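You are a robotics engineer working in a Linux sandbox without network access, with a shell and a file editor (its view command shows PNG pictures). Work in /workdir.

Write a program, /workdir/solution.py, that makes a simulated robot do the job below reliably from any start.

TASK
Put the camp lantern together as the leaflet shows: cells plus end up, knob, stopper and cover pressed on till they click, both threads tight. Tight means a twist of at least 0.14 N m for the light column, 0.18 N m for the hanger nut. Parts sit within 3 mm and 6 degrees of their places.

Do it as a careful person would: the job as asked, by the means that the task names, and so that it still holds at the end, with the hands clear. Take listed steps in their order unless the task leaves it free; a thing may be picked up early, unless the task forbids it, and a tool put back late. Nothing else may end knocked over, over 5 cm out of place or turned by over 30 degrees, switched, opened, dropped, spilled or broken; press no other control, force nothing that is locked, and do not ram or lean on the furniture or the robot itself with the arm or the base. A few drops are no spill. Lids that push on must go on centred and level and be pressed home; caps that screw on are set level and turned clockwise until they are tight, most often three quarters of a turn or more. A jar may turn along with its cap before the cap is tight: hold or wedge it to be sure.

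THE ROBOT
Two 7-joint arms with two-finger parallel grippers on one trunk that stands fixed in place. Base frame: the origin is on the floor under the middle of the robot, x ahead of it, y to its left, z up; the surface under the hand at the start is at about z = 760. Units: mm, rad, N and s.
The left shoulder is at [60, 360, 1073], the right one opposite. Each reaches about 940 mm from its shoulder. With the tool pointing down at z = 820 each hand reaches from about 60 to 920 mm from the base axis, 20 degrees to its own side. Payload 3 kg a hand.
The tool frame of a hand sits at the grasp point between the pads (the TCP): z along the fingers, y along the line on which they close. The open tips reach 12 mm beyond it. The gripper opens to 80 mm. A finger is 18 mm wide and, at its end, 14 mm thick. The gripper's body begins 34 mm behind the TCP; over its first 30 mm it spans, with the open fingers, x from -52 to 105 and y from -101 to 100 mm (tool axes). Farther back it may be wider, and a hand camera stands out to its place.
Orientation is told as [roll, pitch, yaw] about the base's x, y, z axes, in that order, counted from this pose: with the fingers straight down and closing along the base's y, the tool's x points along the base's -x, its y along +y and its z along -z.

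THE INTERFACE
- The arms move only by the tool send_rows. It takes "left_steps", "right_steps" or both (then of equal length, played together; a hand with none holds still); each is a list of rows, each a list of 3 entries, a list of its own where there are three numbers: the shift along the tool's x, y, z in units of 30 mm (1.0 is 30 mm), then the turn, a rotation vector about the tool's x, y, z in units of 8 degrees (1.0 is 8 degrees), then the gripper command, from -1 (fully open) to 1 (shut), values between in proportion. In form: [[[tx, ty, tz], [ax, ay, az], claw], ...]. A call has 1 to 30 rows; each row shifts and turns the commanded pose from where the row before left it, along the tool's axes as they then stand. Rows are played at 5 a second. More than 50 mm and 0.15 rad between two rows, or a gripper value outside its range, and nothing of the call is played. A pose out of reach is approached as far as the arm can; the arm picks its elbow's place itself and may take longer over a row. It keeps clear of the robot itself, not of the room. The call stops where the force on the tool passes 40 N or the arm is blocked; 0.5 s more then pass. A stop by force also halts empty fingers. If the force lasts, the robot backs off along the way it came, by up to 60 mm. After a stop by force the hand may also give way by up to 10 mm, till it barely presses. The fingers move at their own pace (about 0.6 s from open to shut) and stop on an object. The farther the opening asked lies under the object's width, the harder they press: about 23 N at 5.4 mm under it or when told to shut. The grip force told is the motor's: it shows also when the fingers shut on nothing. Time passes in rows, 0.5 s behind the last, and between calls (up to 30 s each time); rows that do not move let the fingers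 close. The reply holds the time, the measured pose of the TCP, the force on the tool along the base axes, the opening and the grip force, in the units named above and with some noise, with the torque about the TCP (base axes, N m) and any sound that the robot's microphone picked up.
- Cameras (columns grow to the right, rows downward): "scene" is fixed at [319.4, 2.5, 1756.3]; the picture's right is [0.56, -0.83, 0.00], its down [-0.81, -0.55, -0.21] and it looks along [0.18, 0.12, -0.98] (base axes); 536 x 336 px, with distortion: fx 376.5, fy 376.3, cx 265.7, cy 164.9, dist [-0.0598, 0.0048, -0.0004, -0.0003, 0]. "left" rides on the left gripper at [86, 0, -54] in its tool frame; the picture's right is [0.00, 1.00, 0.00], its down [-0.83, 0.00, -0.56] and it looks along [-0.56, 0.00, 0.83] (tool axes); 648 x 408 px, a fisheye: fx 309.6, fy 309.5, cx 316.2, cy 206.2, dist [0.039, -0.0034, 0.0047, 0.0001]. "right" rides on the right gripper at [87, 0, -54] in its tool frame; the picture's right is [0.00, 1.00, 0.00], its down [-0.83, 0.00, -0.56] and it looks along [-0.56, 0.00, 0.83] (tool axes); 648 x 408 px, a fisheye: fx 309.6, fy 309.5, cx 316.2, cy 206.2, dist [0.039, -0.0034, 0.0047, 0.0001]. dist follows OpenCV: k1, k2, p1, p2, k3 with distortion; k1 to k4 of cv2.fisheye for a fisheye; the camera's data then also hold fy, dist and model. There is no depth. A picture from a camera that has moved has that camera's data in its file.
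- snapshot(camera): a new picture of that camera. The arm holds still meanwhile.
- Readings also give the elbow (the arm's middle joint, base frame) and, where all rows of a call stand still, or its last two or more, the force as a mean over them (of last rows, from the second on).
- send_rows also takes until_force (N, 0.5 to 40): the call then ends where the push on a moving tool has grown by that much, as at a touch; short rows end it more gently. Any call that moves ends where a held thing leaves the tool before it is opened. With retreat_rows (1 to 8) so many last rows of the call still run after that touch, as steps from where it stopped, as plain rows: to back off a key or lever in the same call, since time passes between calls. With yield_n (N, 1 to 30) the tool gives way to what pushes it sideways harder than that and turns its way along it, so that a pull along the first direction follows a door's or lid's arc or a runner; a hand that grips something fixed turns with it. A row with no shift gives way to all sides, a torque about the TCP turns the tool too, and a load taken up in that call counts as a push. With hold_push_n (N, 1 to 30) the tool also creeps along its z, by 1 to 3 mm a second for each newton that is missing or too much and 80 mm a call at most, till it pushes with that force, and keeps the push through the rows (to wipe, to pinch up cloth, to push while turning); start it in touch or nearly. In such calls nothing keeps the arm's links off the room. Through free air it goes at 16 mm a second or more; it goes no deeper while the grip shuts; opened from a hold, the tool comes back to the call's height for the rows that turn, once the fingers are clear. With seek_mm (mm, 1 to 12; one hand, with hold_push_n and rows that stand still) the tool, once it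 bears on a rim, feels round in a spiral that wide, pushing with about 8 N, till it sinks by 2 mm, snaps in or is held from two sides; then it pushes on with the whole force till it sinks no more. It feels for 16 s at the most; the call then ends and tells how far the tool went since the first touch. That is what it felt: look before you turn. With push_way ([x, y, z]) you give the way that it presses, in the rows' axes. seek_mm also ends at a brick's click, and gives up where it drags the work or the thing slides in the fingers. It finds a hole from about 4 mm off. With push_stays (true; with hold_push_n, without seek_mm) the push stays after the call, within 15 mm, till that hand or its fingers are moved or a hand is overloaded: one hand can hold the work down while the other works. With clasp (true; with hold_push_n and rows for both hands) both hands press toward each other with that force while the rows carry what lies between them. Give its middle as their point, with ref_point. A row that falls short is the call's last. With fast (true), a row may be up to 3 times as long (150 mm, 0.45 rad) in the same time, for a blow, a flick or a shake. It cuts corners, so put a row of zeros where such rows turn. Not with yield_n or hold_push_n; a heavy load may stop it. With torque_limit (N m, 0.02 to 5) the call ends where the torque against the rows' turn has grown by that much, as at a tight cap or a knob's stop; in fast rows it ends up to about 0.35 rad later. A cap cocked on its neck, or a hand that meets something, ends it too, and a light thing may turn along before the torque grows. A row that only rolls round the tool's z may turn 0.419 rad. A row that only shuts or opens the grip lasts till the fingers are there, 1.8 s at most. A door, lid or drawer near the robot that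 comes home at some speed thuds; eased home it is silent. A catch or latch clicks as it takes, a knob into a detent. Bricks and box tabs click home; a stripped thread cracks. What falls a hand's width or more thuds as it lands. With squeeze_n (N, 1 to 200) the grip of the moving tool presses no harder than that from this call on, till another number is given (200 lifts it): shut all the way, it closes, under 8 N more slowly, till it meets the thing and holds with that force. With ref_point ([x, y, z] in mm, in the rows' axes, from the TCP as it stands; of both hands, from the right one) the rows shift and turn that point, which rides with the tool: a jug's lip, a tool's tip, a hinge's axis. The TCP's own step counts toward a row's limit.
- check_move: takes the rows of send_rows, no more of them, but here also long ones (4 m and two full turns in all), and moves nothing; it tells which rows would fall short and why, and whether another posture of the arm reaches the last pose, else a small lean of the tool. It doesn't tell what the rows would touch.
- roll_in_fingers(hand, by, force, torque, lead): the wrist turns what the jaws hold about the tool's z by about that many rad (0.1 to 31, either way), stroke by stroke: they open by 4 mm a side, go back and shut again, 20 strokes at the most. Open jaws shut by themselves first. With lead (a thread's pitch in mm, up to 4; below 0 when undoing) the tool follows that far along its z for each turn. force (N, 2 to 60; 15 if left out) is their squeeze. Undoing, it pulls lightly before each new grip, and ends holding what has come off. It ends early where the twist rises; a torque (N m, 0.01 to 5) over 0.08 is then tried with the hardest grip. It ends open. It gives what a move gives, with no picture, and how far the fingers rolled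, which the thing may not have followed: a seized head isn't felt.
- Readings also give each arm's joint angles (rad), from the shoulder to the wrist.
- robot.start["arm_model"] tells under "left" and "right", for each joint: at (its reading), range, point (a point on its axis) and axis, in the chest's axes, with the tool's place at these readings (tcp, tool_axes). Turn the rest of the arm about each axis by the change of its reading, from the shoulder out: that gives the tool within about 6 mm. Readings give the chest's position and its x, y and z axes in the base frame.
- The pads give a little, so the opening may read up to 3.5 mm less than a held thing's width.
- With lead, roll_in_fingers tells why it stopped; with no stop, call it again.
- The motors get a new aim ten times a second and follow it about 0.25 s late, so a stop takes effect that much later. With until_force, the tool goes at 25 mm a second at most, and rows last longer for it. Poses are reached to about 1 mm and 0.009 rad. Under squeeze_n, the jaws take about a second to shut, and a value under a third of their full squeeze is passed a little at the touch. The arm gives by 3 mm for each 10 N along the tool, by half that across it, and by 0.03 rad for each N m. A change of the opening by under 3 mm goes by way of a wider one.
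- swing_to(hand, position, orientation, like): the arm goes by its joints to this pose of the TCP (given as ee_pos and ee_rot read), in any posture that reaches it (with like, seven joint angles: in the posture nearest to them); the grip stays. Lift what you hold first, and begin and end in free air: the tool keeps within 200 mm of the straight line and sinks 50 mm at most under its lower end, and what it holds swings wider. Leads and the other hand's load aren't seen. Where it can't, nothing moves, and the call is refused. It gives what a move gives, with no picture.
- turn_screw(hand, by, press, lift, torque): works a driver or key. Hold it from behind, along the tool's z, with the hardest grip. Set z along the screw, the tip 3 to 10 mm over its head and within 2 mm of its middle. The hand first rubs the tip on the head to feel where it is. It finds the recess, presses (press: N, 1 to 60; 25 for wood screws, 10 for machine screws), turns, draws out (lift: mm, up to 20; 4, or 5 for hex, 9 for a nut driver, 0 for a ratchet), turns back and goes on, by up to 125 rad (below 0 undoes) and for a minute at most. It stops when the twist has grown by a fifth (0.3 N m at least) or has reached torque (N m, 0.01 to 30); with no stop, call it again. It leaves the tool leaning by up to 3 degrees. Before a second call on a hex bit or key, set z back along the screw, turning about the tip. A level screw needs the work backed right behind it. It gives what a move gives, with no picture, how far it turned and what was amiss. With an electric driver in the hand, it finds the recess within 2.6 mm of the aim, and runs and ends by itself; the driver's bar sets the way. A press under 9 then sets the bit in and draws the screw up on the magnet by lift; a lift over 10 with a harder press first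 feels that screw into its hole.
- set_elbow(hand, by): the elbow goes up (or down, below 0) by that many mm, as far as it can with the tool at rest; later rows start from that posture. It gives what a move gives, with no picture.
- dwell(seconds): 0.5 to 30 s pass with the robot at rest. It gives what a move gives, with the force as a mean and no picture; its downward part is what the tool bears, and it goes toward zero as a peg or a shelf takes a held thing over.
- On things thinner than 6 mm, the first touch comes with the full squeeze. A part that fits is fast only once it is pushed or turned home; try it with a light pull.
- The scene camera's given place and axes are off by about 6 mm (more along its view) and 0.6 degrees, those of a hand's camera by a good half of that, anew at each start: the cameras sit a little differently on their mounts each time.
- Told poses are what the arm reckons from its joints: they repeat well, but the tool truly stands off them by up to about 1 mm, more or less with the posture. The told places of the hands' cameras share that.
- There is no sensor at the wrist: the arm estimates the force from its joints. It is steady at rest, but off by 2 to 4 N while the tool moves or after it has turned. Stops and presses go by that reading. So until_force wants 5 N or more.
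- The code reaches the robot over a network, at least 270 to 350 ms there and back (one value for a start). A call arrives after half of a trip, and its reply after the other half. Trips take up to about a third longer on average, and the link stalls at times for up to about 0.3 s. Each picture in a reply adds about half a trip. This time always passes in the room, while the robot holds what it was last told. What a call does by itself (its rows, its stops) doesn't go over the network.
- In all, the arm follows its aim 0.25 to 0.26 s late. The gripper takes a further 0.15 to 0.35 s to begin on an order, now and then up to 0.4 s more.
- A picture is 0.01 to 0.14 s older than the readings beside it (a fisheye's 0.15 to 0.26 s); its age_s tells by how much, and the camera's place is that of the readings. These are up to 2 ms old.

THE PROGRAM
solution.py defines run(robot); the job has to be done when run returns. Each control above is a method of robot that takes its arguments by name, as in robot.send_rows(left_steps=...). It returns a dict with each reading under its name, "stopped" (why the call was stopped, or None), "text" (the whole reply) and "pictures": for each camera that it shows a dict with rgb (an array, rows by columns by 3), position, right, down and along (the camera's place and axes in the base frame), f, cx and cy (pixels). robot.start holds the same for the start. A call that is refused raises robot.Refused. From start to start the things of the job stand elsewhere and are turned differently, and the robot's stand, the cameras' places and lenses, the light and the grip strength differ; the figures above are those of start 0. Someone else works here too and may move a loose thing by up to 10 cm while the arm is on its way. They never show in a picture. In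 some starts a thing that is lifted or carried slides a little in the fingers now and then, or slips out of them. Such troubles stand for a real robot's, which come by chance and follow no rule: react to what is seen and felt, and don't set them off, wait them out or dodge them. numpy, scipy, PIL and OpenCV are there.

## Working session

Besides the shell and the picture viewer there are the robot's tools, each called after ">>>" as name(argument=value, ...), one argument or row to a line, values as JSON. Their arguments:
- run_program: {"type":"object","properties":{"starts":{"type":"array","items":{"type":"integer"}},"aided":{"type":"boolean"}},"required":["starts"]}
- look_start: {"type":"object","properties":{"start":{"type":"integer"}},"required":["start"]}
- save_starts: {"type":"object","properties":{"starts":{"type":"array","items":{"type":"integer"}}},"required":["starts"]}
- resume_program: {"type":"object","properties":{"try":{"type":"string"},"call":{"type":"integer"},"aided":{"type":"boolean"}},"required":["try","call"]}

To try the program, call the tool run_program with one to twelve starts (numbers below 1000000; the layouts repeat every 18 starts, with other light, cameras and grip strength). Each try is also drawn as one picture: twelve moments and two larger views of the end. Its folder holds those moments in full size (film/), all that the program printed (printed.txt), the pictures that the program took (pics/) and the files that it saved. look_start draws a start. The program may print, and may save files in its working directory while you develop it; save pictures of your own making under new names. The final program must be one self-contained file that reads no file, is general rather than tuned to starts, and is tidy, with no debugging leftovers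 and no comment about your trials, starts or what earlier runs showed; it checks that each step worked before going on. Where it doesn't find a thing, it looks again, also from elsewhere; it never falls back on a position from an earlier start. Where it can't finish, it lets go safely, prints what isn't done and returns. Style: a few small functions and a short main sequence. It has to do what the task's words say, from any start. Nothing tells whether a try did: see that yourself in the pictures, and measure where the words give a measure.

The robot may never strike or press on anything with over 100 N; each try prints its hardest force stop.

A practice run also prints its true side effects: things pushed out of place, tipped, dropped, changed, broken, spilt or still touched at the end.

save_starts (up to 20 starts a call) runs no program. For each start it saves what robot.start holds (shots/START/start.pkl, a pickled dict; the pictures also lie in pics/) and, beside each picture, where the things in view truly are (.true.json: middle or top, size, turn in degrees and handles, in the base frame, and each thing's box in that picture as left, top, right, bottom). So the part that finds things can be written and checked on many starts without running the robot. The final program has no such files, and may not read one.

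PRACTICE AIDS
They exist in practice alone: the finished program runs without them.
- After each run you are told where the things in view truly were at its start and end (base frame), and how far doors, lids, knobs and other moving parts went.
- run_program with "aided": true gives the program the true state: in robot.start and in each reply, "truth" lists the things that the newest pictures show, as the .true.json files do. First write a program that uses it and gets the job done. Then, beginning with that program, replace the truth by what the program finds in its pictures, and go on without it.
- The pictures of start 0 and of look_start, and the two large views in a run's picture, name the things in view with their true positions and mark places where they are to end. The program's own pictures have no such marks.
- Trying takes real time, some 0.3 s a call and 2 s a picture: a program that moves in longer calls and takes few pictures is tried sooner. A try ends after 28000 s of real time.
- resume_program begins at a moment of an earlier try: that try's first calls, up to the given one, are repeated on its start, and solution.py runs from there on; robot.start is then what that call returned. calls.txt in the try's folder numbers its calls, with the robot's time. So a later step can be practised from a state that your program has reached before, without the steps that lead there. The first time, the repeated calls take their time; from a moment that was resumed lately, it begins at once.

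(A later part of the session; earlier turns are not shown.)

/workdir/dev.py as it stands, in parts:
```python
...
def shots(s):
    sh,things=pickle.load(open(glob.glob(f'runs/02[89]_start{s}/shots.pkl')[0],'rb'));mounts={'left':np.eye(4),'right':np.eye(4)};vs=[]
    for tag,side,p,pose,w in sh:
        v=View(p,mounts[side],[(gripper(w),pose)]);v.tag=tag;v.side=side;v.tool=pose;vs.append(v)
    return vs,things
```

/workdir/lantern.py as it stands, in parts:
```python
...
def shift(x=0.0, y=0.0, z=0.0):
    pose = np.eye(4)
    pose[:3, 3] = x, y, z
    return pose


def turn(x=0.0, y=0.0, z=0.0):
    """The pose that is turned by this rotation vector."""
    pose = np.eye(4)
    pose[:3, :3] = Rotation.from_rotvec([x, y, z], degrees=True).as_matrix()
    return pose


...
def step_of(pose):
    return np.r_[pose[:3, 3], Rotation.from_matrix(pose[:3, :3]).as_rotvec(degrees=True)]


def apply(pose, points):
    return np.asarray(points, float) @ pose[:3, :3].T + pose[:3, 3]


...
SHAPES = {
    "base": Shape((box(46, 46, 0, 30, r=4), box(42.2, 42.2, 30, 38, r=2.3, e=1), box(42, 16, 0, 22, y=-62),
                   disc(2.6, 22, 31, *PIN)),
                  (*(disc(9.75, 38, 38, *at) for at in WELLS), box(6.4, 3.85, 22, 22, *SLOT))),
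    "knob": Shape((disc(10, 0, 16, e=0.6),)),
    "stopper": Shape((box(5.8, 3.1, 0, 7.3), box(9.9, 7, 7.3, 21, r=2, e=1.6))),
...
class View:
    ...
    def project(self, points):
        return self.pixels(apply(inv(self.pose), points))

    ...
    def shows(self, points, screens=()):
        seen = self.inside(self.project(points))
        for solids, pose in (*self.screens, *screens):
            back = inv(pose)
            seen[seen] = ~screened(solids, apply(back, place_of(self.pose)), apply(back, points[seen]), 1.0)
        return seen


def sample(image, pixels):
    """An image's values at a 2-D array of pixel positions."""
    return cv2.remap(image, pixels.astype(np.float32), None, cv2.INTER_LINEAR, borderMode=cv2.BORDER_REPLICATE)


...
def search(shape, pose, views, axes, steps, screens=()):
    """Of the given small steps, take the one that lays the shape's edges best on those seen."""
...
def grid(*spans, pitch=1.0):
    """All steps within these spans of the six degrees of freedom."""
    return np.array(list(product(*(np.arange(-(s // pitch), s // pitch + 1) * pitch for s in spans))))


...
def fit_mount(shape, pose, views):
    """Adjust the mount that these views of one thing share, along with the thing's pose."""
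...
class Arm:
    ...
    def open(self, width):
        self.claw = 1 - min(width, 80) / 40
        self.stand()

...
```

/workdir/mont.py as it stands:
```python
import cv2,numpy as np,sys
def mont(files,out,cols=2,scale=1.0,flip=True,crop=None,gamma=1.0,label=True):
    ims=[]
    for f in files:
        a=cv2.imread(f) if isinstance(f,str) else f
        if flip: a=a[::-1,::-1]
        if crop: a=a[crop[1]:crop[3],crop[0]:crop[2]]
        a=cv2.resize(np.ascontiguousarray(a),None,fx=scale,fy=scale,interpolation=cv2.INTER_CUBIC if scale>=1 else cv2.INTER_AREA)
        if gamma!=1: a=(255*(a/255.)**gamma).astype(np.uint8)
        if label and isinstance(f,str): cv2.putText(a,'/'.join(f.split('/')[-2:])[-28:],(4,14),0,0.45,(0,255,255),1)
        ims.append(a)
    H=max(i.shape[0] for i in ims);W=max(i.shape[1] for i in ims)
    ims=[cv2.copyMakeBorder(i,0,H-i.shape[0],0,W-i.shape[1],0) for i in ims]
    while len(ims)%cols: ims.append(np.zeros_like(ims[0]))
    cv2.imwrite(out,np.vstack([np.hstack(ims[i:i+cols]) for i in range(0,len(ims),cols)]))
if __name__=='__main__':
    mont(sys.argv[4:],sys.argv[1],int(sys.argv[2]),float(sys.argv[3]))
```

>>> run_program(
  starts=[30,31,32,33,34,35],
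  aided=true,
)

```text
start 30: the program ran to its end; ended at 82 s after 45 calls; force stops 0; side effects: none; picture: runs/029_start30/film.png
truly, at the start (base frame, mm): lantern base middle [824.0, -59.0, 785.0], turned -5.0 degrees; purple cell middle [759.0, 223.0, 799.0], turned -30.0 degrees; purple cell middle [792.0, 159.0, 799.0], turned -90.0 degrees; purple cell middle [792.0, 121.0, 799.0], turned -90.0 degrees; purple cell middle [792.0, 83.0, 799.0], turned -90.0 degrees; frosted globe middle [538.0, -95.0, 803.0], turned -71.0 degrees; guard rod middle [792.0, -183.0, 808.0], turned -90.0 degrees; guard rod middle [792.0, -221.0, 808.0], turned -90.0 degrees; guard rod middle [792.0, -259.0, 808.0], turned -90.0 degrees; guard rod middle [792.0, -297.0, 808.0], turned -90.0 degrees; lantern roof middle [684.0, -218.0, 778.0], turned -143.0 degrees; dimmer knob middle [546.0, -218.0, 774.0], turned 162.0 degrees; port stopper middle [505.0, -34.0, 770.0], turned -147.0 degrees; battery cover middle [560.0, 211.0, 802.0], turned 163.0 degrees; light column middle [506.0, 36.0, 807.0], turned -38.0 degrees; hanger nut middle [698.0, -362.0, 783.0], turned -21.0 degrees
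truly, at the end (base frame, mm): lantern base middle [824.0, -59.0, 785.0], turned -5.0 degrees; purple cell middle [759.0, 223.0, 799.0], turned -30.0 degrees; purple cell middle [792.0, 159.0, 799.0], turned -90.0 degrees; purple cell middle [792.0, 121.0, 799.0], turned -90.0 degrees; purple cell middle [792.0, 83.0, 799.0], turned -90.0 degrees; frosted globe middle [538.0, -95.0, 803.0], turned -71.0 degrees; guard rod middle [792.0, -183.0, 808.0], turned -90.0 degrees; guard rod middle [792.0, -221.0, 808.0], turned -90.0 degrees; guard rod middle [792.0, -259.0, 808.0], turned -90.0 degrees; guard rod middle [792.0, -297.0, 808.0], turned -90.0 degrees; lantern roof middle [684.0, -218.0, 778.0], turned -143.0 degrees; dimmer knob middle [546.0, -218.0, 774.0], turned 162.0 degrees; port stopper middle [505.0, -34.0, 770.0], turned -147.0 degrees; battery cover middle [560.0, 211.0, 802.0], turned 163.0 degrees; light column middle [506.0, 36.0, 807.0], turned -38.0 degrees; hanger nut middle [698.0, -362.0, 783.0], turned -21.0 degrees
{} ['right_finger_force: 20.1']
{'squeeze_n': 30} ['right_finger_force: 21.0']
{'squeeze_n': 60} ['right_finger_force: 20.2']
{'squeeze_n': 200} ['right_finger_force: 20.3']

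start 31: the program ran to its end; ended at 86 s after 45 calls; force stops 0; side effects: none; picture: runs/029_start31/film.png
truly, at the start (base frame, mm): lantern base middle [641.0, 32.0, 785.0], turned -99.0 degrees; purple cell middle [625.0, 337.0, 799.0], turned -137.0 degrees; purple cell middle [642.0, 259.0, 799.0], turned -90.0 degrees; purple cell middle [642.0, 221.0, 799.0], turned -90.0 degrees; purple cell middle [641.0, 130.0, 799.0], turned -123.0 degrees; frosted globe middle [463.0, -24.0, 803.0], turned -135.0 degrees; guard rod middle [642.0, -83.0, 808.0], turned -90.0 degrees; guard rod middle [642.0, -121.0, 808.0], turned -90.0 degrees; guard rod middle [642.0, -159.0, 808.0], turned -90.0 degrees; guard rod middle [642.0, -197.0, 808.0], turned -90.0 degrees; lantern roof middle [502.0, -163.0, 778.0], turned 100.0 degrees; dimmer knob middle [400.0, 104.0, 774.0], turned 2.0 degrees; port stopper middle [392.0, 51.0, 776.0], turned 180.0 degrees; battery cover middle [419.0, 306.0, 802.0], turned 37.0 degrees; light column middle [487.0, 208.0, 813.0], turned 18.0 degrees; hanger nut middle [391.0, -216.0, 783.0], turned -137.0 degrees
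truly, at the end (base frame, mm): lantern base middle [641.0, 32.0, 785.0], turned -99.0 degrees; purple cell middle [625.0, 337.0, 799.0], turned -137.0 degrees; purple cell middle [642.0, 259.0, 799.0], turned -90.0 degrees; purple cell middle [642.0, 221.0, 799.0], turned -90.0 degrees; purple cell middle [641.0, 130.0, 799.0], turned -123.0 degrees; frosted globe middle [463.0, -24.0, 803.0], turned -135.0 degrees; guard rod middle [642.0, -83.0, 808.0], turned -90.0 degrees; guard rod middle [642.0, -121.0, 808.0], turned -90.0 degrees; guard rod middle [642.0, -159.0, 808.0], turned -90.0 degrees; guard rod middle [642.0, -197.0, 808.0], turned -90.0 degrees; lantern roof middle [502.0, -163.0, 778.0], turned 100.0 degrees; dimmer knob middle [400.0, 104.0, 774.0], turned 2.0 degrees; port stopper middle [392.0, 51.0, 776.0], turned 180.0 degrees; battery cover middle [419.0, 306.0, 802.0], turned 37.0 degrees; light column middle [487.0, 208.0, 813.0], turned 18.0 degrees; hanger nut middle [391.0, -216.0, 783.0], turned -137.0 degrees
{} ['right_finger_force: 21.5']
{'squeeze_n': 30} ['right_finger_force: 21.7']
{'squeeze_n': 60} ['right_finger_force: 21.8']
{'squeeze_n': 200} ['right_finger_force: 21.7']

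start 32: the program ran to its end; ended at 83 s after 45 calls; force stops 0; side effects: none; picture: runs/029_start32/film.png
truly, at the start (base frame, mm): lantern base middle [632.0, -7.0, 785.0], turned 79.0 degrees; purple cell middle [657.0, 287.0, 799.0], turned -92.0 degrees; purple cell middle [656.0, 249.0, 799.0], turned -92.0 degrees; purple cell middle [655.0, 211.0, 799.0], turned -92.0 degrees; purple cell middle [645.0, 115.0, 799.0], turned 137.0 degrees; frosted globe middle [434.0, -257.0, 803.0], turned -15.0 degrees; guard rod middle [646.0, -93.0, 808.0], turned -92.0 degrees; guard rod middle [645.0, -131.0, 808.0], turned -92.0 degrees; guard rod middle [643.0, -169.0, 808.0], turned -92.0 degrees; guard rod middle [642.0, -207.0, 808.0], turned -92.0 degrees; lantern roof middle [538.0, -182.0, 778.0], turned -92.0 degrees; dimmer knob middle [514.0, -264.0, 774.0], turned -148.0 degrees; port stopper middle [515.0, 98.0, 776.0], turned 113.0 degrees; battery cover middle [507.0, 325.0, 802.0], turned -35.0 degrees; light column middle [447.0, 26.0, 813.0], turned 129.0 degrees; hanger nut middle [454.0, -125.0, 783.0], turned -47.0 degrees
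truly, at the end (base frame, mm): lantern base middle [632.0, -7.0, 785.0], turned 79.0 degrees; purple cell middle [657.0, 287.0, 799.0], turned -92.0 degrees; purple cell middle [656.0, 249.0, 799.0], turned -92.0 degrees; purple cell middle [655.0, 211.0, 799.0], turned -92.0 degrees; purple cell middle [645.0, 115.0, 799.0], turned 137.0 degrees; frosted globe middle [434.0, -257.0, 803.0], turned -15.0 degrees; guard rod middle [646.0, -93.0, 808.0], turned -92.0 degrees; guard rod middle [645.0, -131.0, 808.0], turned -92.0 degrees; guard rod middle [643.0, -169.0, 808.0], turned -92.0 degrees; guard rod middle [642.0, -207.0, 808.0], turned -92.0 degrees; lantern roof middle [538.0, -182.0, 778.0], turned -92.0 degrees; dimmer knob middle [514.0, -264.0, 774.0], turned -148.0 degrees; port stopper middle [515.0, 98.0, 776.0], turned 113.0 degrees; battery cover middle [507.0, 325.0, 802.0], turned -35.0 degrees; light column middle [447.0, 26.0, 813.0], turned 129.0 degrees; hanger nut middle [454.0, -125.0, 783.0], turned -47.0 degrees
{} ['right_finger_force: 28.4']
{'squeeze_n': 30} ['right_finger_force: 21.5']
{'squeeze_n': 60} ['right_finger_force: 28.5']
{'squeeze_n': 200} ['right_finger_force: 28.3']

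start 33: the program ran to its end; ended at 87 s after 45 calls; force stops 0; side effects: none; picture: runs/029_start33/film.png
truly, at the start (base frame, mm): lantern base middle [633.0, 17.0, 785.0], turned 76.0 degrees; purple cell middle [615.0, 326.0, 799.0], turned -113.0 degrees; purple cell middle [642.0, 259.0, 799.0], turned -90.0 degrees; purple cell middle [642.0, 221.0, 799.0], turned -90.0 degrees; purple cell middle [724.0, 102.0, 776.0], turned -40.0 degrees; frosted globe middle [497.0, -88.0, 803.0], turned -95.0 degrees; guard rod middle [642.0, -83.0, 808.0], turned -90.0 degrees; guard rod middle [642.0, -121.0, 808.0], turned -90.0 degrees; guard rod middle [642.0, -159.0, 808.0], turned -90.0 degrees; guard rod middle [642.0, -197.0, 808.0], turned -90.0 degrees; lantern roof middle [508.0, -273.0, 778.0], turned -126.0 degrees; dimmer knob middle [441.0, -177.0, 774.0], turned -39.0 degrees; port stopper middle [400.0, -15.0, 776.0], turned 59.0 degrees; battery cover middle [418.0, 321.0, 802.0], turned 137.0 degrees; light column middle [415.0, 93.0, 813.0], turned -149.0 degrees; hanger nut middle [355.0, -164.0, 777.0], turned -62.0 degrees
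truly, at the end (base frame, mm): lantern base middle [633.0, 17.0, 785.0], turned 76.0 degrees; purple cell middle [615.0, 326.0, 799.0], turned -113.0 degrees; purple cell middle [642.0, 259.0, 799.0], turned -90.0 degrees; purple cell middle [642.0, 221.0, 799.0], turned -90.0 degrees; purple cell middle [724.0, 102.0, 776.0], turned -40.0 degrees; frosted globe middle [497.0, -88.0, 803.0], turned -95.0 degrees; guard rod middle [642.0, -83.0, 808.0], turned -90.0 degrees; guard rod middle [642.0, -121.0, 808.0], turned -90.0 degrees; guard rod middle [642.0, -159.0, 808.0], turned -90.0 degrees; guard rod middle [642.0, -197.0, 808.0], turned -90.0 degrees; lantern roof middle [508.0, -273.0, 778.0], turned -126.0 degrees; dimmer knob middle [441.0, -177.0, 774.0], turned -39.0 degrees; port stopper middle [400.0, -15.0, 776.0], turned 59.0 degrees; battery cover middle [418.0, 321.0, 802.0], turned 137.0 degrees; light column middle [415.0, 93.0, 813.0], turned -149.0 degrees; hanger nut middle [355.0, -164.0, 777.0], turned -62.0 degrees
{} ['right_finger_force: 32.4']
{'squeeze_n': 30} ['right_finger_force: 32.6']
{'squeeze_n': 60} ['right_finger_force: 32.0']
{'squeeze_n': 200} ['right_finger_force: 32.3']

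start 34: the program ran to its end; ended at 85 s after 45 calls; force stops 0; side effects: none; picture: runs/029_start34/film.png
truly, at the start (base frame, mm): lantern base middle [636.0, 0.0, 785.0], turned -90.0 degrees; purple cell middle [692.0, 247.0, 799.0], turned -90.0 degrees; purple cell middle [692.0, 209.0, 799.0], turned -90.0 degrees; purple cell middle [692.0, 171.0, 799.0], turned -90.0 degrees; purple cell middle [639.0, 90.0, 799.0], turned -50.0 degrees; frosted globe middle [545.0, -107.0, 803.0], turned -172.0 degrees; guard rod middle [692.0, -133.0, 808.0], turned -90.0 degrees; guard rod middle [692.0, -171.0, 808.0], turned -90.0 degrees; guard rod middle [692.0, -209.0, 808.0], turned -90.0 degrees; guard rod middle [692.0, -247.0, 808.0], turned -90.0 degrees; lantern roof middle [587.0, -225.0, 778.0], turned -90.0 degrees; dimmer knob middle [596.0, 138.0, 774.0], turned 6.0 degrees; port stopper middle [414.0, -210.0, 770.0], turned 20.0 degrees; battery cover middle [562.0, 325.0, 802.0], turned -36.0 degrees; light column middle [407.0, 58.0, 807.0], turned 97.0 degrees; hanger nut middle [582.0, -304.0, 783.0], turned 118.0 degrees
truly, at the end (base frame, mm): lantern base middle [636.0, 0.0, 785.0], turned -90.0 degrees; purple cell middle [692.0, 247.0, 799.0], turned -90.0 degrees; purple cell middle [692.0, 209.0, 799.0], turned -90.0 degrees; purple cell middle [692.0, 171.0, 799.0], turned -90.0 degrees; purple cell middle [639.0, 90.0, 799.0], turned -50.0 degrees; frosted globe middle [545.0, -107.0, 803.0], turned -172.0 degrees; guard rod middle [692.0, -133.0, 808.0], turned -90.0 degrees; guard rod middle [692.0, -171.0, 808.0], turned -90.0 degrees; guard rod middle [692.0, -209.0, 808.0], turned -90.0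 degrees; guard rod middle [692.0, -247.0, 808.0], turned -90.0 degrees; lantern roof middle [587.0, -225.0, 778.0], turned -90.0 degrees; dimmer knob middle [596.0, 138.0, 774.0], turned 6.0 degrees; port stopper middle [414.0, -210.0, 770.0], turned 20.0 degrees; battery cover middle [562.0, 325.0, 802.0], turned -36.0 degrees; light column middle [407.0, 58.0, 807.0], turned 97.0 degrees; hanger nut middle [582.0, -304.0, 783.0], turned 118.0 degrees
{} ['right_finger_force: 30.4']
{'squeeze_n': 30} ['right_finger_force: 5.0']
{'squeeze_n': 60} ['right_finger_force: 30.3']
{'squeeze_n': 200} ['right_finger_force: 29.8']

start 35: the program ran to its end; ended at 83 s after 45 calls; force stops 0; side effects: none; picture: runs/029_start35/film.png
truly, at the start (base frame, mm): lantern base middle [664.0, 61.0, 785.0], turned -67.0 degrees; purple cell middle [667.0, 330.0, 799.0], turned 90.0 degrees; purple cell middle [692.0, 259.0, 799.0], turned -90.0 degrees; purple cell middle [692.0, 221.0, 799.0], turned -90.0 degrees; purple cell middle [692.0, 183.0, 799.0], turned -90.0 degrees; frosted globe middle [451.0, -29.0, 803.0], turned 115.0 degrees; guard rod middle [692.0, -83.0, 808.0], turned -90.0 degrees; guard rod middle [692.0, -121.0, 808.0], turned -90.0 degrees; guard rod middle [692.0, -159.0, 808.0], turned -90.0 degrees; guard rod middle [692.0, -197.0, 808.0], turned -90.0 degrees; lantern roof middle [587.0, -175.0, 778.0], turned -90.0 degrees; dimmer knob middle [445.0, -138.0, 774.0], turned -170.0 degrees; port stopper middle [441.0, 44.0, 776.0], turned 132.0 degrees; battery cover middle [494.0, 352.0, 802.0], turned 142.0 degrees; light column middle [514.0, 43.0, 813.0], turned -33.0 degrees; hanger nut middle [512.0, -257.0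, 783.0], turned -40.0 degrees
truly, at the end (base frame, mm): lantern base middle [664.0, 61.0, 785.0], turned -67.0 degrees; purple cell middle [667.0, 330.0, 799.0], turned 90.0 degrees; purple cell middle [692.0, 259.0, 799.0], turned -90.0 degrees; purple cell middle [692.0, 221.0, 799.0], turned -90.0 degrees; purple cell middle [692.0, 183.0, 799.0], turned -90.0 degrees; frosted globe middle [451.0, -29.0, 803.0], turned 115.0 degrees; guard rod middle [692.0, -83.0, 808.0], turned -90.0 degrees; guard rod middle [692.0, -121.0, 808.0], turned -90.0 degrees; guard rod middle [692.0, -159.0, 808.0], turned -90.0 degrees; guard rod middle [692.0, -197.0, 808.0], turned -90.0 degrees; lantern roof middle [587.0, -175.0, 778.0], turned -90.0 degrees; dimmer knob middle [445.0, -138.0, 774.0], turned -170.0 degrees; port stopper middle [441.0, 44.0, 776.0], turned 132.0 degrees; battery cover middle [494.0, 352.0, 802.0], turned 142.0 degrees; light column middle [514.0, 43.0, 813.0], turned -33.0 degrees; hanger nut middle [512.0, -257.0, 783.0], turned -40.0 degrees
{} ['right_finger_force: 28.1']
{'squeeze_n': 30} ['right_finger_force: 4.1']
{'squeeze_n': 60} ['right_finger_force: 30.5']
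{'squeeze_n': 200} ['right_finger_force: 30.3']
```

```bash
cd /workdir; head -60 survey.txt
```

```text
--- 0
[554.0, 295.2, 1023.2] [600.2, -189.4, 1089.7] [ 319.4    2.5 1756.3] [-0.2, -0.1, 1073.0] 16
   battery cover  [439.0, 353.0, 802.0] [92.0, 92.0, 72.0] 149.0 0 [766.0, 838.0] 
   dimmer knob    [310.0, -158.0, 768.0] [20.0, 20.0, 16.0] -175.0 0 [760.0, 776.0] 
   frosted globe  [329.0, -90.0, 803.0] [57.0, 57.0, 74.0] -124.0 0 [766.0, 840.0] 
   guard rod      [592.0, -147.0, 808.0] [10.0, 10.0, 85.0] -90.0 0 [766.0, 851.0] 
   guard rod      [592.0, -109.0, 808.0] [10.0, 10.0, 85.0] -90.0 0 [766.0, 851.0] 
   guard rod      [592.0, -71.0, 808.0] [10.0, 10.0, 85.0] -90.0 0 [766.0, 851.0] 
   guard rod      [592.0, -33.0, 808.0] [10.0, 10.0, 85.0] -90.0 0 [766.0, 851.0] 
   hanger nut     [377.0, 80.0, 783.0] [28.0, 28.0, 34.0] -66.0 0 [766.0, 800.0] 
   lantern base   [544.0, 52.0, 785.0] [92.0, 124.0, 38.0] 82.0 0 [766.0, 804.0] 
   lantern roof   [446.0, -85.0, 778.0] [92.0, 92.0, 25.0] 85.0 0 [766.0, 791.0] 
   light column   [432.0, 53.0, 813.0] [26.0, 26.0, 94.0] -177.0 0 [766.0, 860.0] 
   port stopper   [387.0, 134.0, 776.0] [20.0, 14.0, 21.0] -153.0 0 [766.0, 787.0] 
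   purple cell    [552.0, 357.0, 799.0] [18.0, 18.0, 66.0] 157.0 0 [766.0, 831.0] 
   purple cell    [591.0, 382.0, 799.0] [18.0, 18.0, 66.0] 165.0 0 [766.0, 831.0] 
   purple cell    [592.0, 271.0, 799.0] [18.0, 18.0, 66.0] -90.0 0 [766.0, 831.0] 
   purple cell    [608.0, 153.0, 799.0] [18.0, 18.0, 66.0] 41.0 0 [766.0, 831.0] 
--- 1
[640.9, 276.2, 1094.0] [495.0, -164.7, 1070.1] [ 314.7  -81.3 1726.9] [-0.1, -0.1, 1073.0] 16
   battery cover  [578.0, 377.0, 802.0] [92.0, 92.0, 72.0] 42.0 0 [766.0, 838.0] 
   dimmer knob    [538.0, -201.0, 774.0] [20.0, 20.0, 16.0] -105.0 0 [766.0, 782.0] 
   frosted globe  [603.0, 209.0, 803.0] [57.0, 57.0, 74.0] -120.0 0 [766.0, 840.0] 
   guard rod      [692.0, -147.0, 808.0] [10.0, 10.0, 85.0] -90.0 0 [766.0, 851.0] 
   guard rod      [692.0, -109.0, 808.0] [10.0, 10.0, 85.0] -90.0 0 [766.0, 851.0] 
   guard rod      [692.0, -71.0, 808.0] [10.0, 10.0, 85.0] -90.0 0 [766.0, 851.0] 
   guard rod      [692.0, -33.0, 808.0] [10.0, 10.0, 85.0] -90.0 0 [766.0, 851.0] 
   hanger nut     [452.0, 65.0, 783.0] [28.0, 28.0, 34.0] 12.0 0 [766.0, 800.0] 
   lantern base   [691.0, 59.0, 785.0] [92.0, 124.0, 38.0] 117.0 0 [766.0, 804.0] 
   lantern roof   [543.0, 89.0, 778.0] [92.0, 92.0, 25.0] -69.0 0 [766.0, 791.0] 
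   light column   [405.0, 119.0, 807.0] [26.0, 26.0, 94.0] 42.0 0 [760.0, 854.0] 
   port stopper   [458.0, -37.0, 776.0] [20.0, 14.0, 21.0] 62.0 0 [766.0, 787.0] 
   purple cell    [692.0, 271.0, 799.0] [18.0, 18.0, 66.0] -90.0 0 [766.0, 831.0] 
   purple cell    [692.0, 309.0, 799.0] [18.0, 18.0, 66.0] -90.0 0 [766.0, 831.0] 
   purple cell    [692.0, 347.0, 799.0] [18.0, 18.0, 66.0] -90.0 0 [766.0, 831.0] 
   purple cell    [760.0, 161.0, 793.0] [18.0, 18.0, 66.0] -78.0 0 [760.0, 825.0] 
--- 2
[604.7, 164.8, 1089.3] [496.6, -340.0, 1053.1] [ 442.3 -223.2 1741.3] [0.0, 0.0, 1072.9] 16
   battery cover  [672.0, 229.0, 802.0] [92.0, 92.0, 72.0] 92.0 0 [766.0, 838.0] 
   dimmer knob    [723.0, -216.0, 774.0] [20.0, 20.0, 16.0] -46.0 0 [766.0, 782.0] 
   frosted globe  [551.0, -45.0, 803.0] [57.0, 57.0, 74.0] -4.0 0 [766.0, 840.0] 
   guard rod      [792.0, -297.0, 808.0] [10.0, 10.0, 85.0] -90.0 0 [766.0, 851.0] 
   guard rod      [792.0, -259.0, 808.0] [10.0, 10.0, 85.0] -90.0 0 [766.0, 851.0] 
   guard rod      [792.0, -221.0, 808.0] [10.0, 10.0, 85.0] -90.0 0 [766.0, 851.0] 
   guard rod      [792.0, -183.0, 808.0] [10.0, 10.0, 85.0] -90.0 0 [766.0, 851.0] 
   hanger nut     [553.0, -245.0, 783.0] [28.0, 28.0, 34.0] 178.0 0 [766.0, 800.0] 
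   lantern base   [775.0, -32.0, 785.0] [92.0, 124.0, 38.0] 88.0 0 [766.0, 804.0] 
   lantern roof   [675.0, -307.0, 778.0] [92.0, 92.0, 25.0] 99.0 0 [766.0, 791.0] 
   light column   [686.0, 101.0, 813.0] [26.0, 26.0, 94.0] 22.0 0 [766.0, 860.0] 
   port stopper   [543.0, -119.0, 776.0] [20.0, 14.0, 21.0] -107.0 0 [766.0, 787.0] 
   purple cell    [734.0, -133.0, 799.0] [18.0, 18.0, 66.0] -5.0 0 [766.0, 831.0] 
   purple cell    [772.0, 234.0, 799.0] [18.0, 18.0, 66.0] 72.0 0 [766.0, 831.0] 
   purple cell    [792.0, 121.0, 799.0] [18.0, 18.0, 66.0] -90.0 0 [766.0, 831.0] 
   purple cell    [792.0, 159.0, 799.0] [18.0, 18.0, 66.0] -90.0 0 [766.0, 831.0] 
--- 3
[615.9, 292.5, 1023.2] [655.0, -220.4, 1019.8] [ 210.7 -674.4 1070.7] [0.0, -0.0, 1072.8] 16
   battery cover  [500.0, 357.0, 802.0] [92.0, 92.0, 72.0] 93.0 0 [766.0, 838.0] 
   dimmer knob    [397.0, -122.0, 774.0] [20.0, 20.0, 16.0] 2.0 0 [766.0, 782.0] 
   frosted globe  [364.0, 54.0, 802.0] [57.0, 57.0, 74.0] -156.0 12 [758.0, 846.0] 
   guard rod      [642.0, -147.0, 808.0] [10.0, 10.0, 85.0] -90.0 0 [766.0, 851.0] 
```

```bash
cd /workdir && cat > t1.py <<'E'
from dev import *
ims=[]
for s in (18,20,25,26,30,33):
    vs,th=shots(s);vs=[v for v in vs if v.tag=='survey']
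    X,Y=np.meshgrid(np.arange(1050,230,-2.),np.arange(620,-620,-2.),indexing='ij')
    P=np.dstack([X,Y,0*X+763]);st=[]
    for v in vs:
        px=v.project(P);im=sample(v.rgb,px);ok=v.shows(P.reshape(-1,3)).reshape(X.shape)
        im[~ok]=np.nan;st.append(im)
    m=np.nan_to_num(np.nanmedian(st,0));ims.append(m.astype(np.uint8)[...,::-1].copy())
mont(ims,'v/a.png',2,1.2,flip=False)
E
time python3 t1.py 2>&1 | grep -v Warn
```

```text
  m=np.nan_to_num(np.nanmedian(st,0));ims.append(m.astype(np.uint8)[...,::-1].copy())
real	0m12.379s
user	0m16.810s
sys	0m0.627s
```

View /workdir/v/a.png

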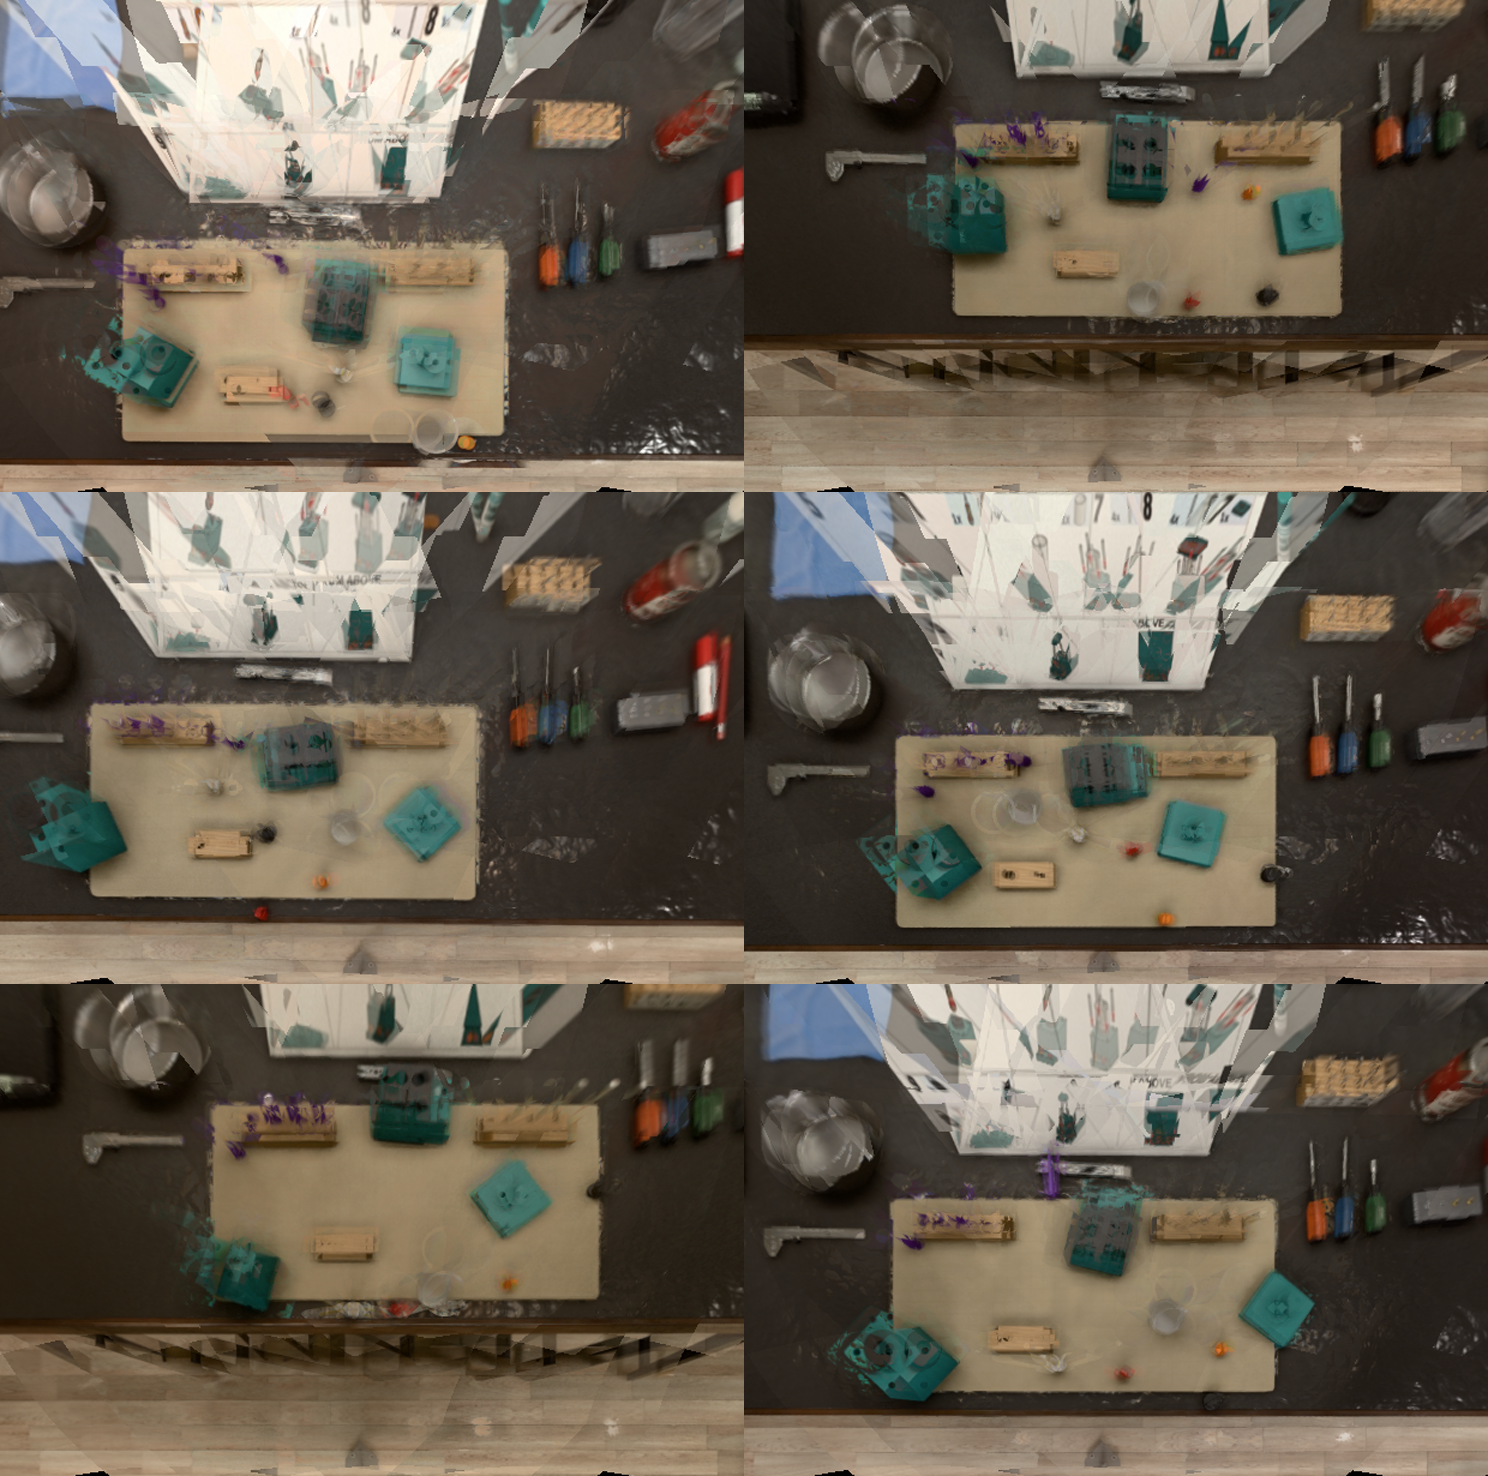

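```bash
cd /workdir && cat >> dev.py <<'E'
NAMES={'lantern base':'base','purple cell':'cell','frosted globe':'globe','guard rod':'rod','lantern roof':'roof','dimmer knob':'knob','port stopper':'stopper','battery cover':'cover','light column':'column','hanger nut':'nut'}
HT={'base':38,'cell':65,'globe':74,'rod':85,'roof':25,'knob':16,'stopper':21,'cover':72,'column':94,'nut':34}
def true_parts(things):
    out=[]
    for t in things:
        if t['name'] not in NAMES: continue
        k=NAMES[t['name']];T=shift(*t['centre'])@turn(z=t['yaw'])@shift(y=16*(k=='base'),z=-HT[k]/2)
        if any(k==a and norm(T[:3,3]-b[:3,3])<5 for a,b,_ in out): continue
        out.append((k,T,t['tilt']))
    return out
E
cat > t1.py <<'E'
from dev import *
import pickle
col={};M={}
for s in range(18,36):
    vs,th=shots(s);tp=true_parts(th);o=[]
    for side,name in(('left','cover'),('right','roof')):
        cv=[v for v in vs if v.tag=='cal' and v.side==side];T=[T for k,T,t in tp if k==name][0]
        T,_=search(SHAPES[name],T,cv,T,grid(4,4,3,0,0,2));f=fit_mount(SHAPES[name],T,cv);f=fit_mount(SHAPES[name],f.pose,cv)
        M[s,side]=cv[0].mount.copy();o.append(f'{step_of(cv[0].mount)} {step_of(inv([T for k,T,t in tp if k==name][0])@f.pose)[:3]} {f.support:.2f}')
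    print(s,*o)
    for k,T,tilt in tp:
        p=apply(T,[[0,0,{'cell':50,'nut':8,'column':45,'rod':60,'roof':8,'cover':30}.get(k,HT[k]/2)]]) if k not in('base','cover') else apply(T,[[0,-70,15]] if k=='base' else [[38,0,50]])
        for v in vs:
            if v.tag=='survey' and v.shows(p)[0]: col.setdefault(k,[]).append(sample(v.rgb,v.project(p)[None])[0,0])
pickle.dump(M,open('mounts.pkl','wb'))
for k,c in col.items():
    c=np.array(c);ch=(c+3)/(c+3).sum(1,keepdims=True);print(k,len(c),np.median(c,0),'chroma',np.percentile(ch,[15,50,85],0).T.round(2).tolist())
E
time python3 t1.py
```

```text
18 [ 0.33  2.29 -5.03 -0.3   0.07  0.02] [ 0.21 -3.12  3.55] 0.40 [ 0.14 -1.98 -3.62  0.1   0.01 -0.04] [ 0.94 -0.43  1.39] 0.86
19 [-0.42  0.05 -0.02 -0.3  -0.18 -0.23] [-0.28  0.1  -0.21] 0.92 [ 0.65 -0.63 -2.32 -0.14  0.12  0.03] [ 0.44 -0.06  0.29] 0.89
20 [ 0.06  0.46 -3.92  0.07 -0.02  0.04] [-0.37 -0.53  0.13] 0.89 [ 0.11 -2.7  -1.25  0.16  0.22  0.16] [ 0.68 -0.05  0.7 ] 0.87
21 [-1.58  0.55 -1.16 -0.13  0.03  0.11] [-0.62 -0.05  0.15] 0.90 [-0.49  3.25 -3.42 -0.08  0.34  0.21] [-1.94  3.14  6.86] 0.44
22 [ 0.05  3.59 -5.62 -0.63  0.04  0.1 ] [ 3.03 -3.19  6.3 ] 0.42 [-0.92  2.4  -1.54 -0.07 -0.08 -0.02] [ 0.06 -0.12  1.  ] 0.85
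23 [ 1.15  1.04  1.31 -0.59  0.08  0.07] [ 0.15  0.06 -0.68] 0.89 [ 0.73 -0.53  0.42  0.01  0.12 -0.05] [-0.09 -0.21  0.57] 0.77
24 [ 1.58 -6.58  6.56  0.43 -0.05 -0.22] [-1.31 -3.21 -8.61] 0.55 [-0.73  2.53 -6.43 -0.1   0.15  0.19] [-0.92 -0.18  0.46] 0.82
25 [ 1.02 -3.77  0.99 -0.    0.32  0.04] [-0.52 -0.24 -0.36] 0.88 [ 2.18  2.69 -4.69 -0.03 -0.1  -0.14] [-0.58 -0.03  2.73] 0.81
26 [ 0.16  0.1  -7.78  0.04  0.07  0.26] [ 0.39 -0.24 -0.47] 0.90 [-1.57 -1.42 -9.31  0.04  0.06  0.03] [-0.92 -0.15  0.93] 0.89
27 [ 0.27  2.11 -0.17  0.02 -0.02 -0.09] [-1.33  0.44  0.13] 0.91 [  0.75   0.82 -12.77  -0.39  -0.06  -0.08] [ 0.48 -0.22  1.35] 0.87
28 [-2.48 -1.44 -1.34 -0.19  0.29  0.35] [ 0.34  0.31 -0.94] 0.90 [-1.26  3.48  3.5  -0.17  0.05 -0.03] [-0.19 -0.03  0.63] 0.89
29 [ 0.84  3.54 -7.85 -0.53 -0.09 -0.14] [ 1.33 -3.68 11.21] 0.64 [ 1.55 -1.15  1.13  0.11 -0.09 -0.17] [ 0.23 -0.32  0.48] 0.88
30 [ 3.37 -0.72 -0.51  0.41  0.22 -0.08] [ 0.52  0.34 -0.38] 0.83 [ 2.99 -2.37 -1.44 -0.03  0.07 -0.07] [-0.57  0.25  1.15] 0.85
31 [ 1.28  0.76  4.38 -0.09  0.3  -0.03] [ 0.09 -0.26 -0.5 ] 0.91 [-1.21 -3.33 -5.72  0.1   0.02  0.12] [0.25 0.79 0.63] 0.86
32 [ 0.27 -0.3   7.9   0.14 -0.12 -0.01] [ 1.21 -0.53 -0.03] 0.87 [-2.12 -0.38 -0.99 -0.4   0.09  0.08] [-0.38 -0.5   0.04] 0.86
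33 [-2.44 -0.71 -2.58 -0.04  0.01  0.28] [ 0.83 -0.25 -0.2 ] 0.90 [-3.86  3.71 -6.35 -0.04 -0.37 -0.03] [-1.55 -0.23  0.86] 0.87
34 [-2.91 -0.16  4.14 -0.56  0.17 -0.08] [ 2.29 -2.73 -0.57] 0.90 [-2.66  0.67  0.55 -0.18 -0.16  0.02] [-0.45 -0.07  1.12] 0.86
35 [-0.98 -0.59  0.62 -0.16  0.26  0.03] [ 0.1   0.24 -0.62] 0.89 [-0.54  0.27  4.26 -0.31  0.01 -0.05] [-0.76 -0.19  0.89] 0.86
base 121 [ 78.5  124.72 118.43] chroma [[0.23, 0.25, 0.27], [0.38, 0.39, 0.4], [0.35, 0.37, 0.38]]
cell 385 [64.73 25.8  80.13] chroma [[0.35, 0.37, 0.39], [0.13, 0.16, 0.28], [0.37, 0.46, 0.49]]
globe 95 [118.61 112.08  94.48] chroma [[0.35, 0.37, 0.41], [0.34, 0.34, 0.35], [0.25, 0.29, 0.31]]
rod 376 [102.92  89.22  63.85] chroma [[0.37, 0.4, 0.42], [0.34, 0.35, 0.35], [0.23, 0.25, 0.28]]
roof 110 [ 51.36 101.96  97.54] chroma [[0.09, 0.2, 0.26], [0.38, 0.41, 0.47], [0.36, 0.38, 0.44]]
knob 95 [215.3  118.55  46.53] chroma [[0.52, 0.56, 0.6], [0.3, 0.31, 0.32], [0.08, 0.13, 0.17]]
stopper 103 [167.36  51.73  34.63] chroma [[0.54, 0.65, 0.77], [0.17, 0.2, 0.25], [0.07, 0.15, 0.21]]
cover 78 [ 56.63 101.17  92.34] chroma [[0.17, 0.24, 0.35], [0.36, 0.4, 0.43], [0.31, 0.37, 0.4]]
column 98 [151.86 136.88 101.06] chroma [[0.35, 0.38, 0.43], [0.34, 0.35, 0.37], [0.21, 0.27, 0.31]]
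nut 96 [46.98 42.44 35.47] chroma [[0.35, 0.38, 0.4], [0.33, 0.34, 0.34], [0.26, 0.29, 0.31]]
real	0m7.925s
user	0m12.544s
sys	0m0.318s
```

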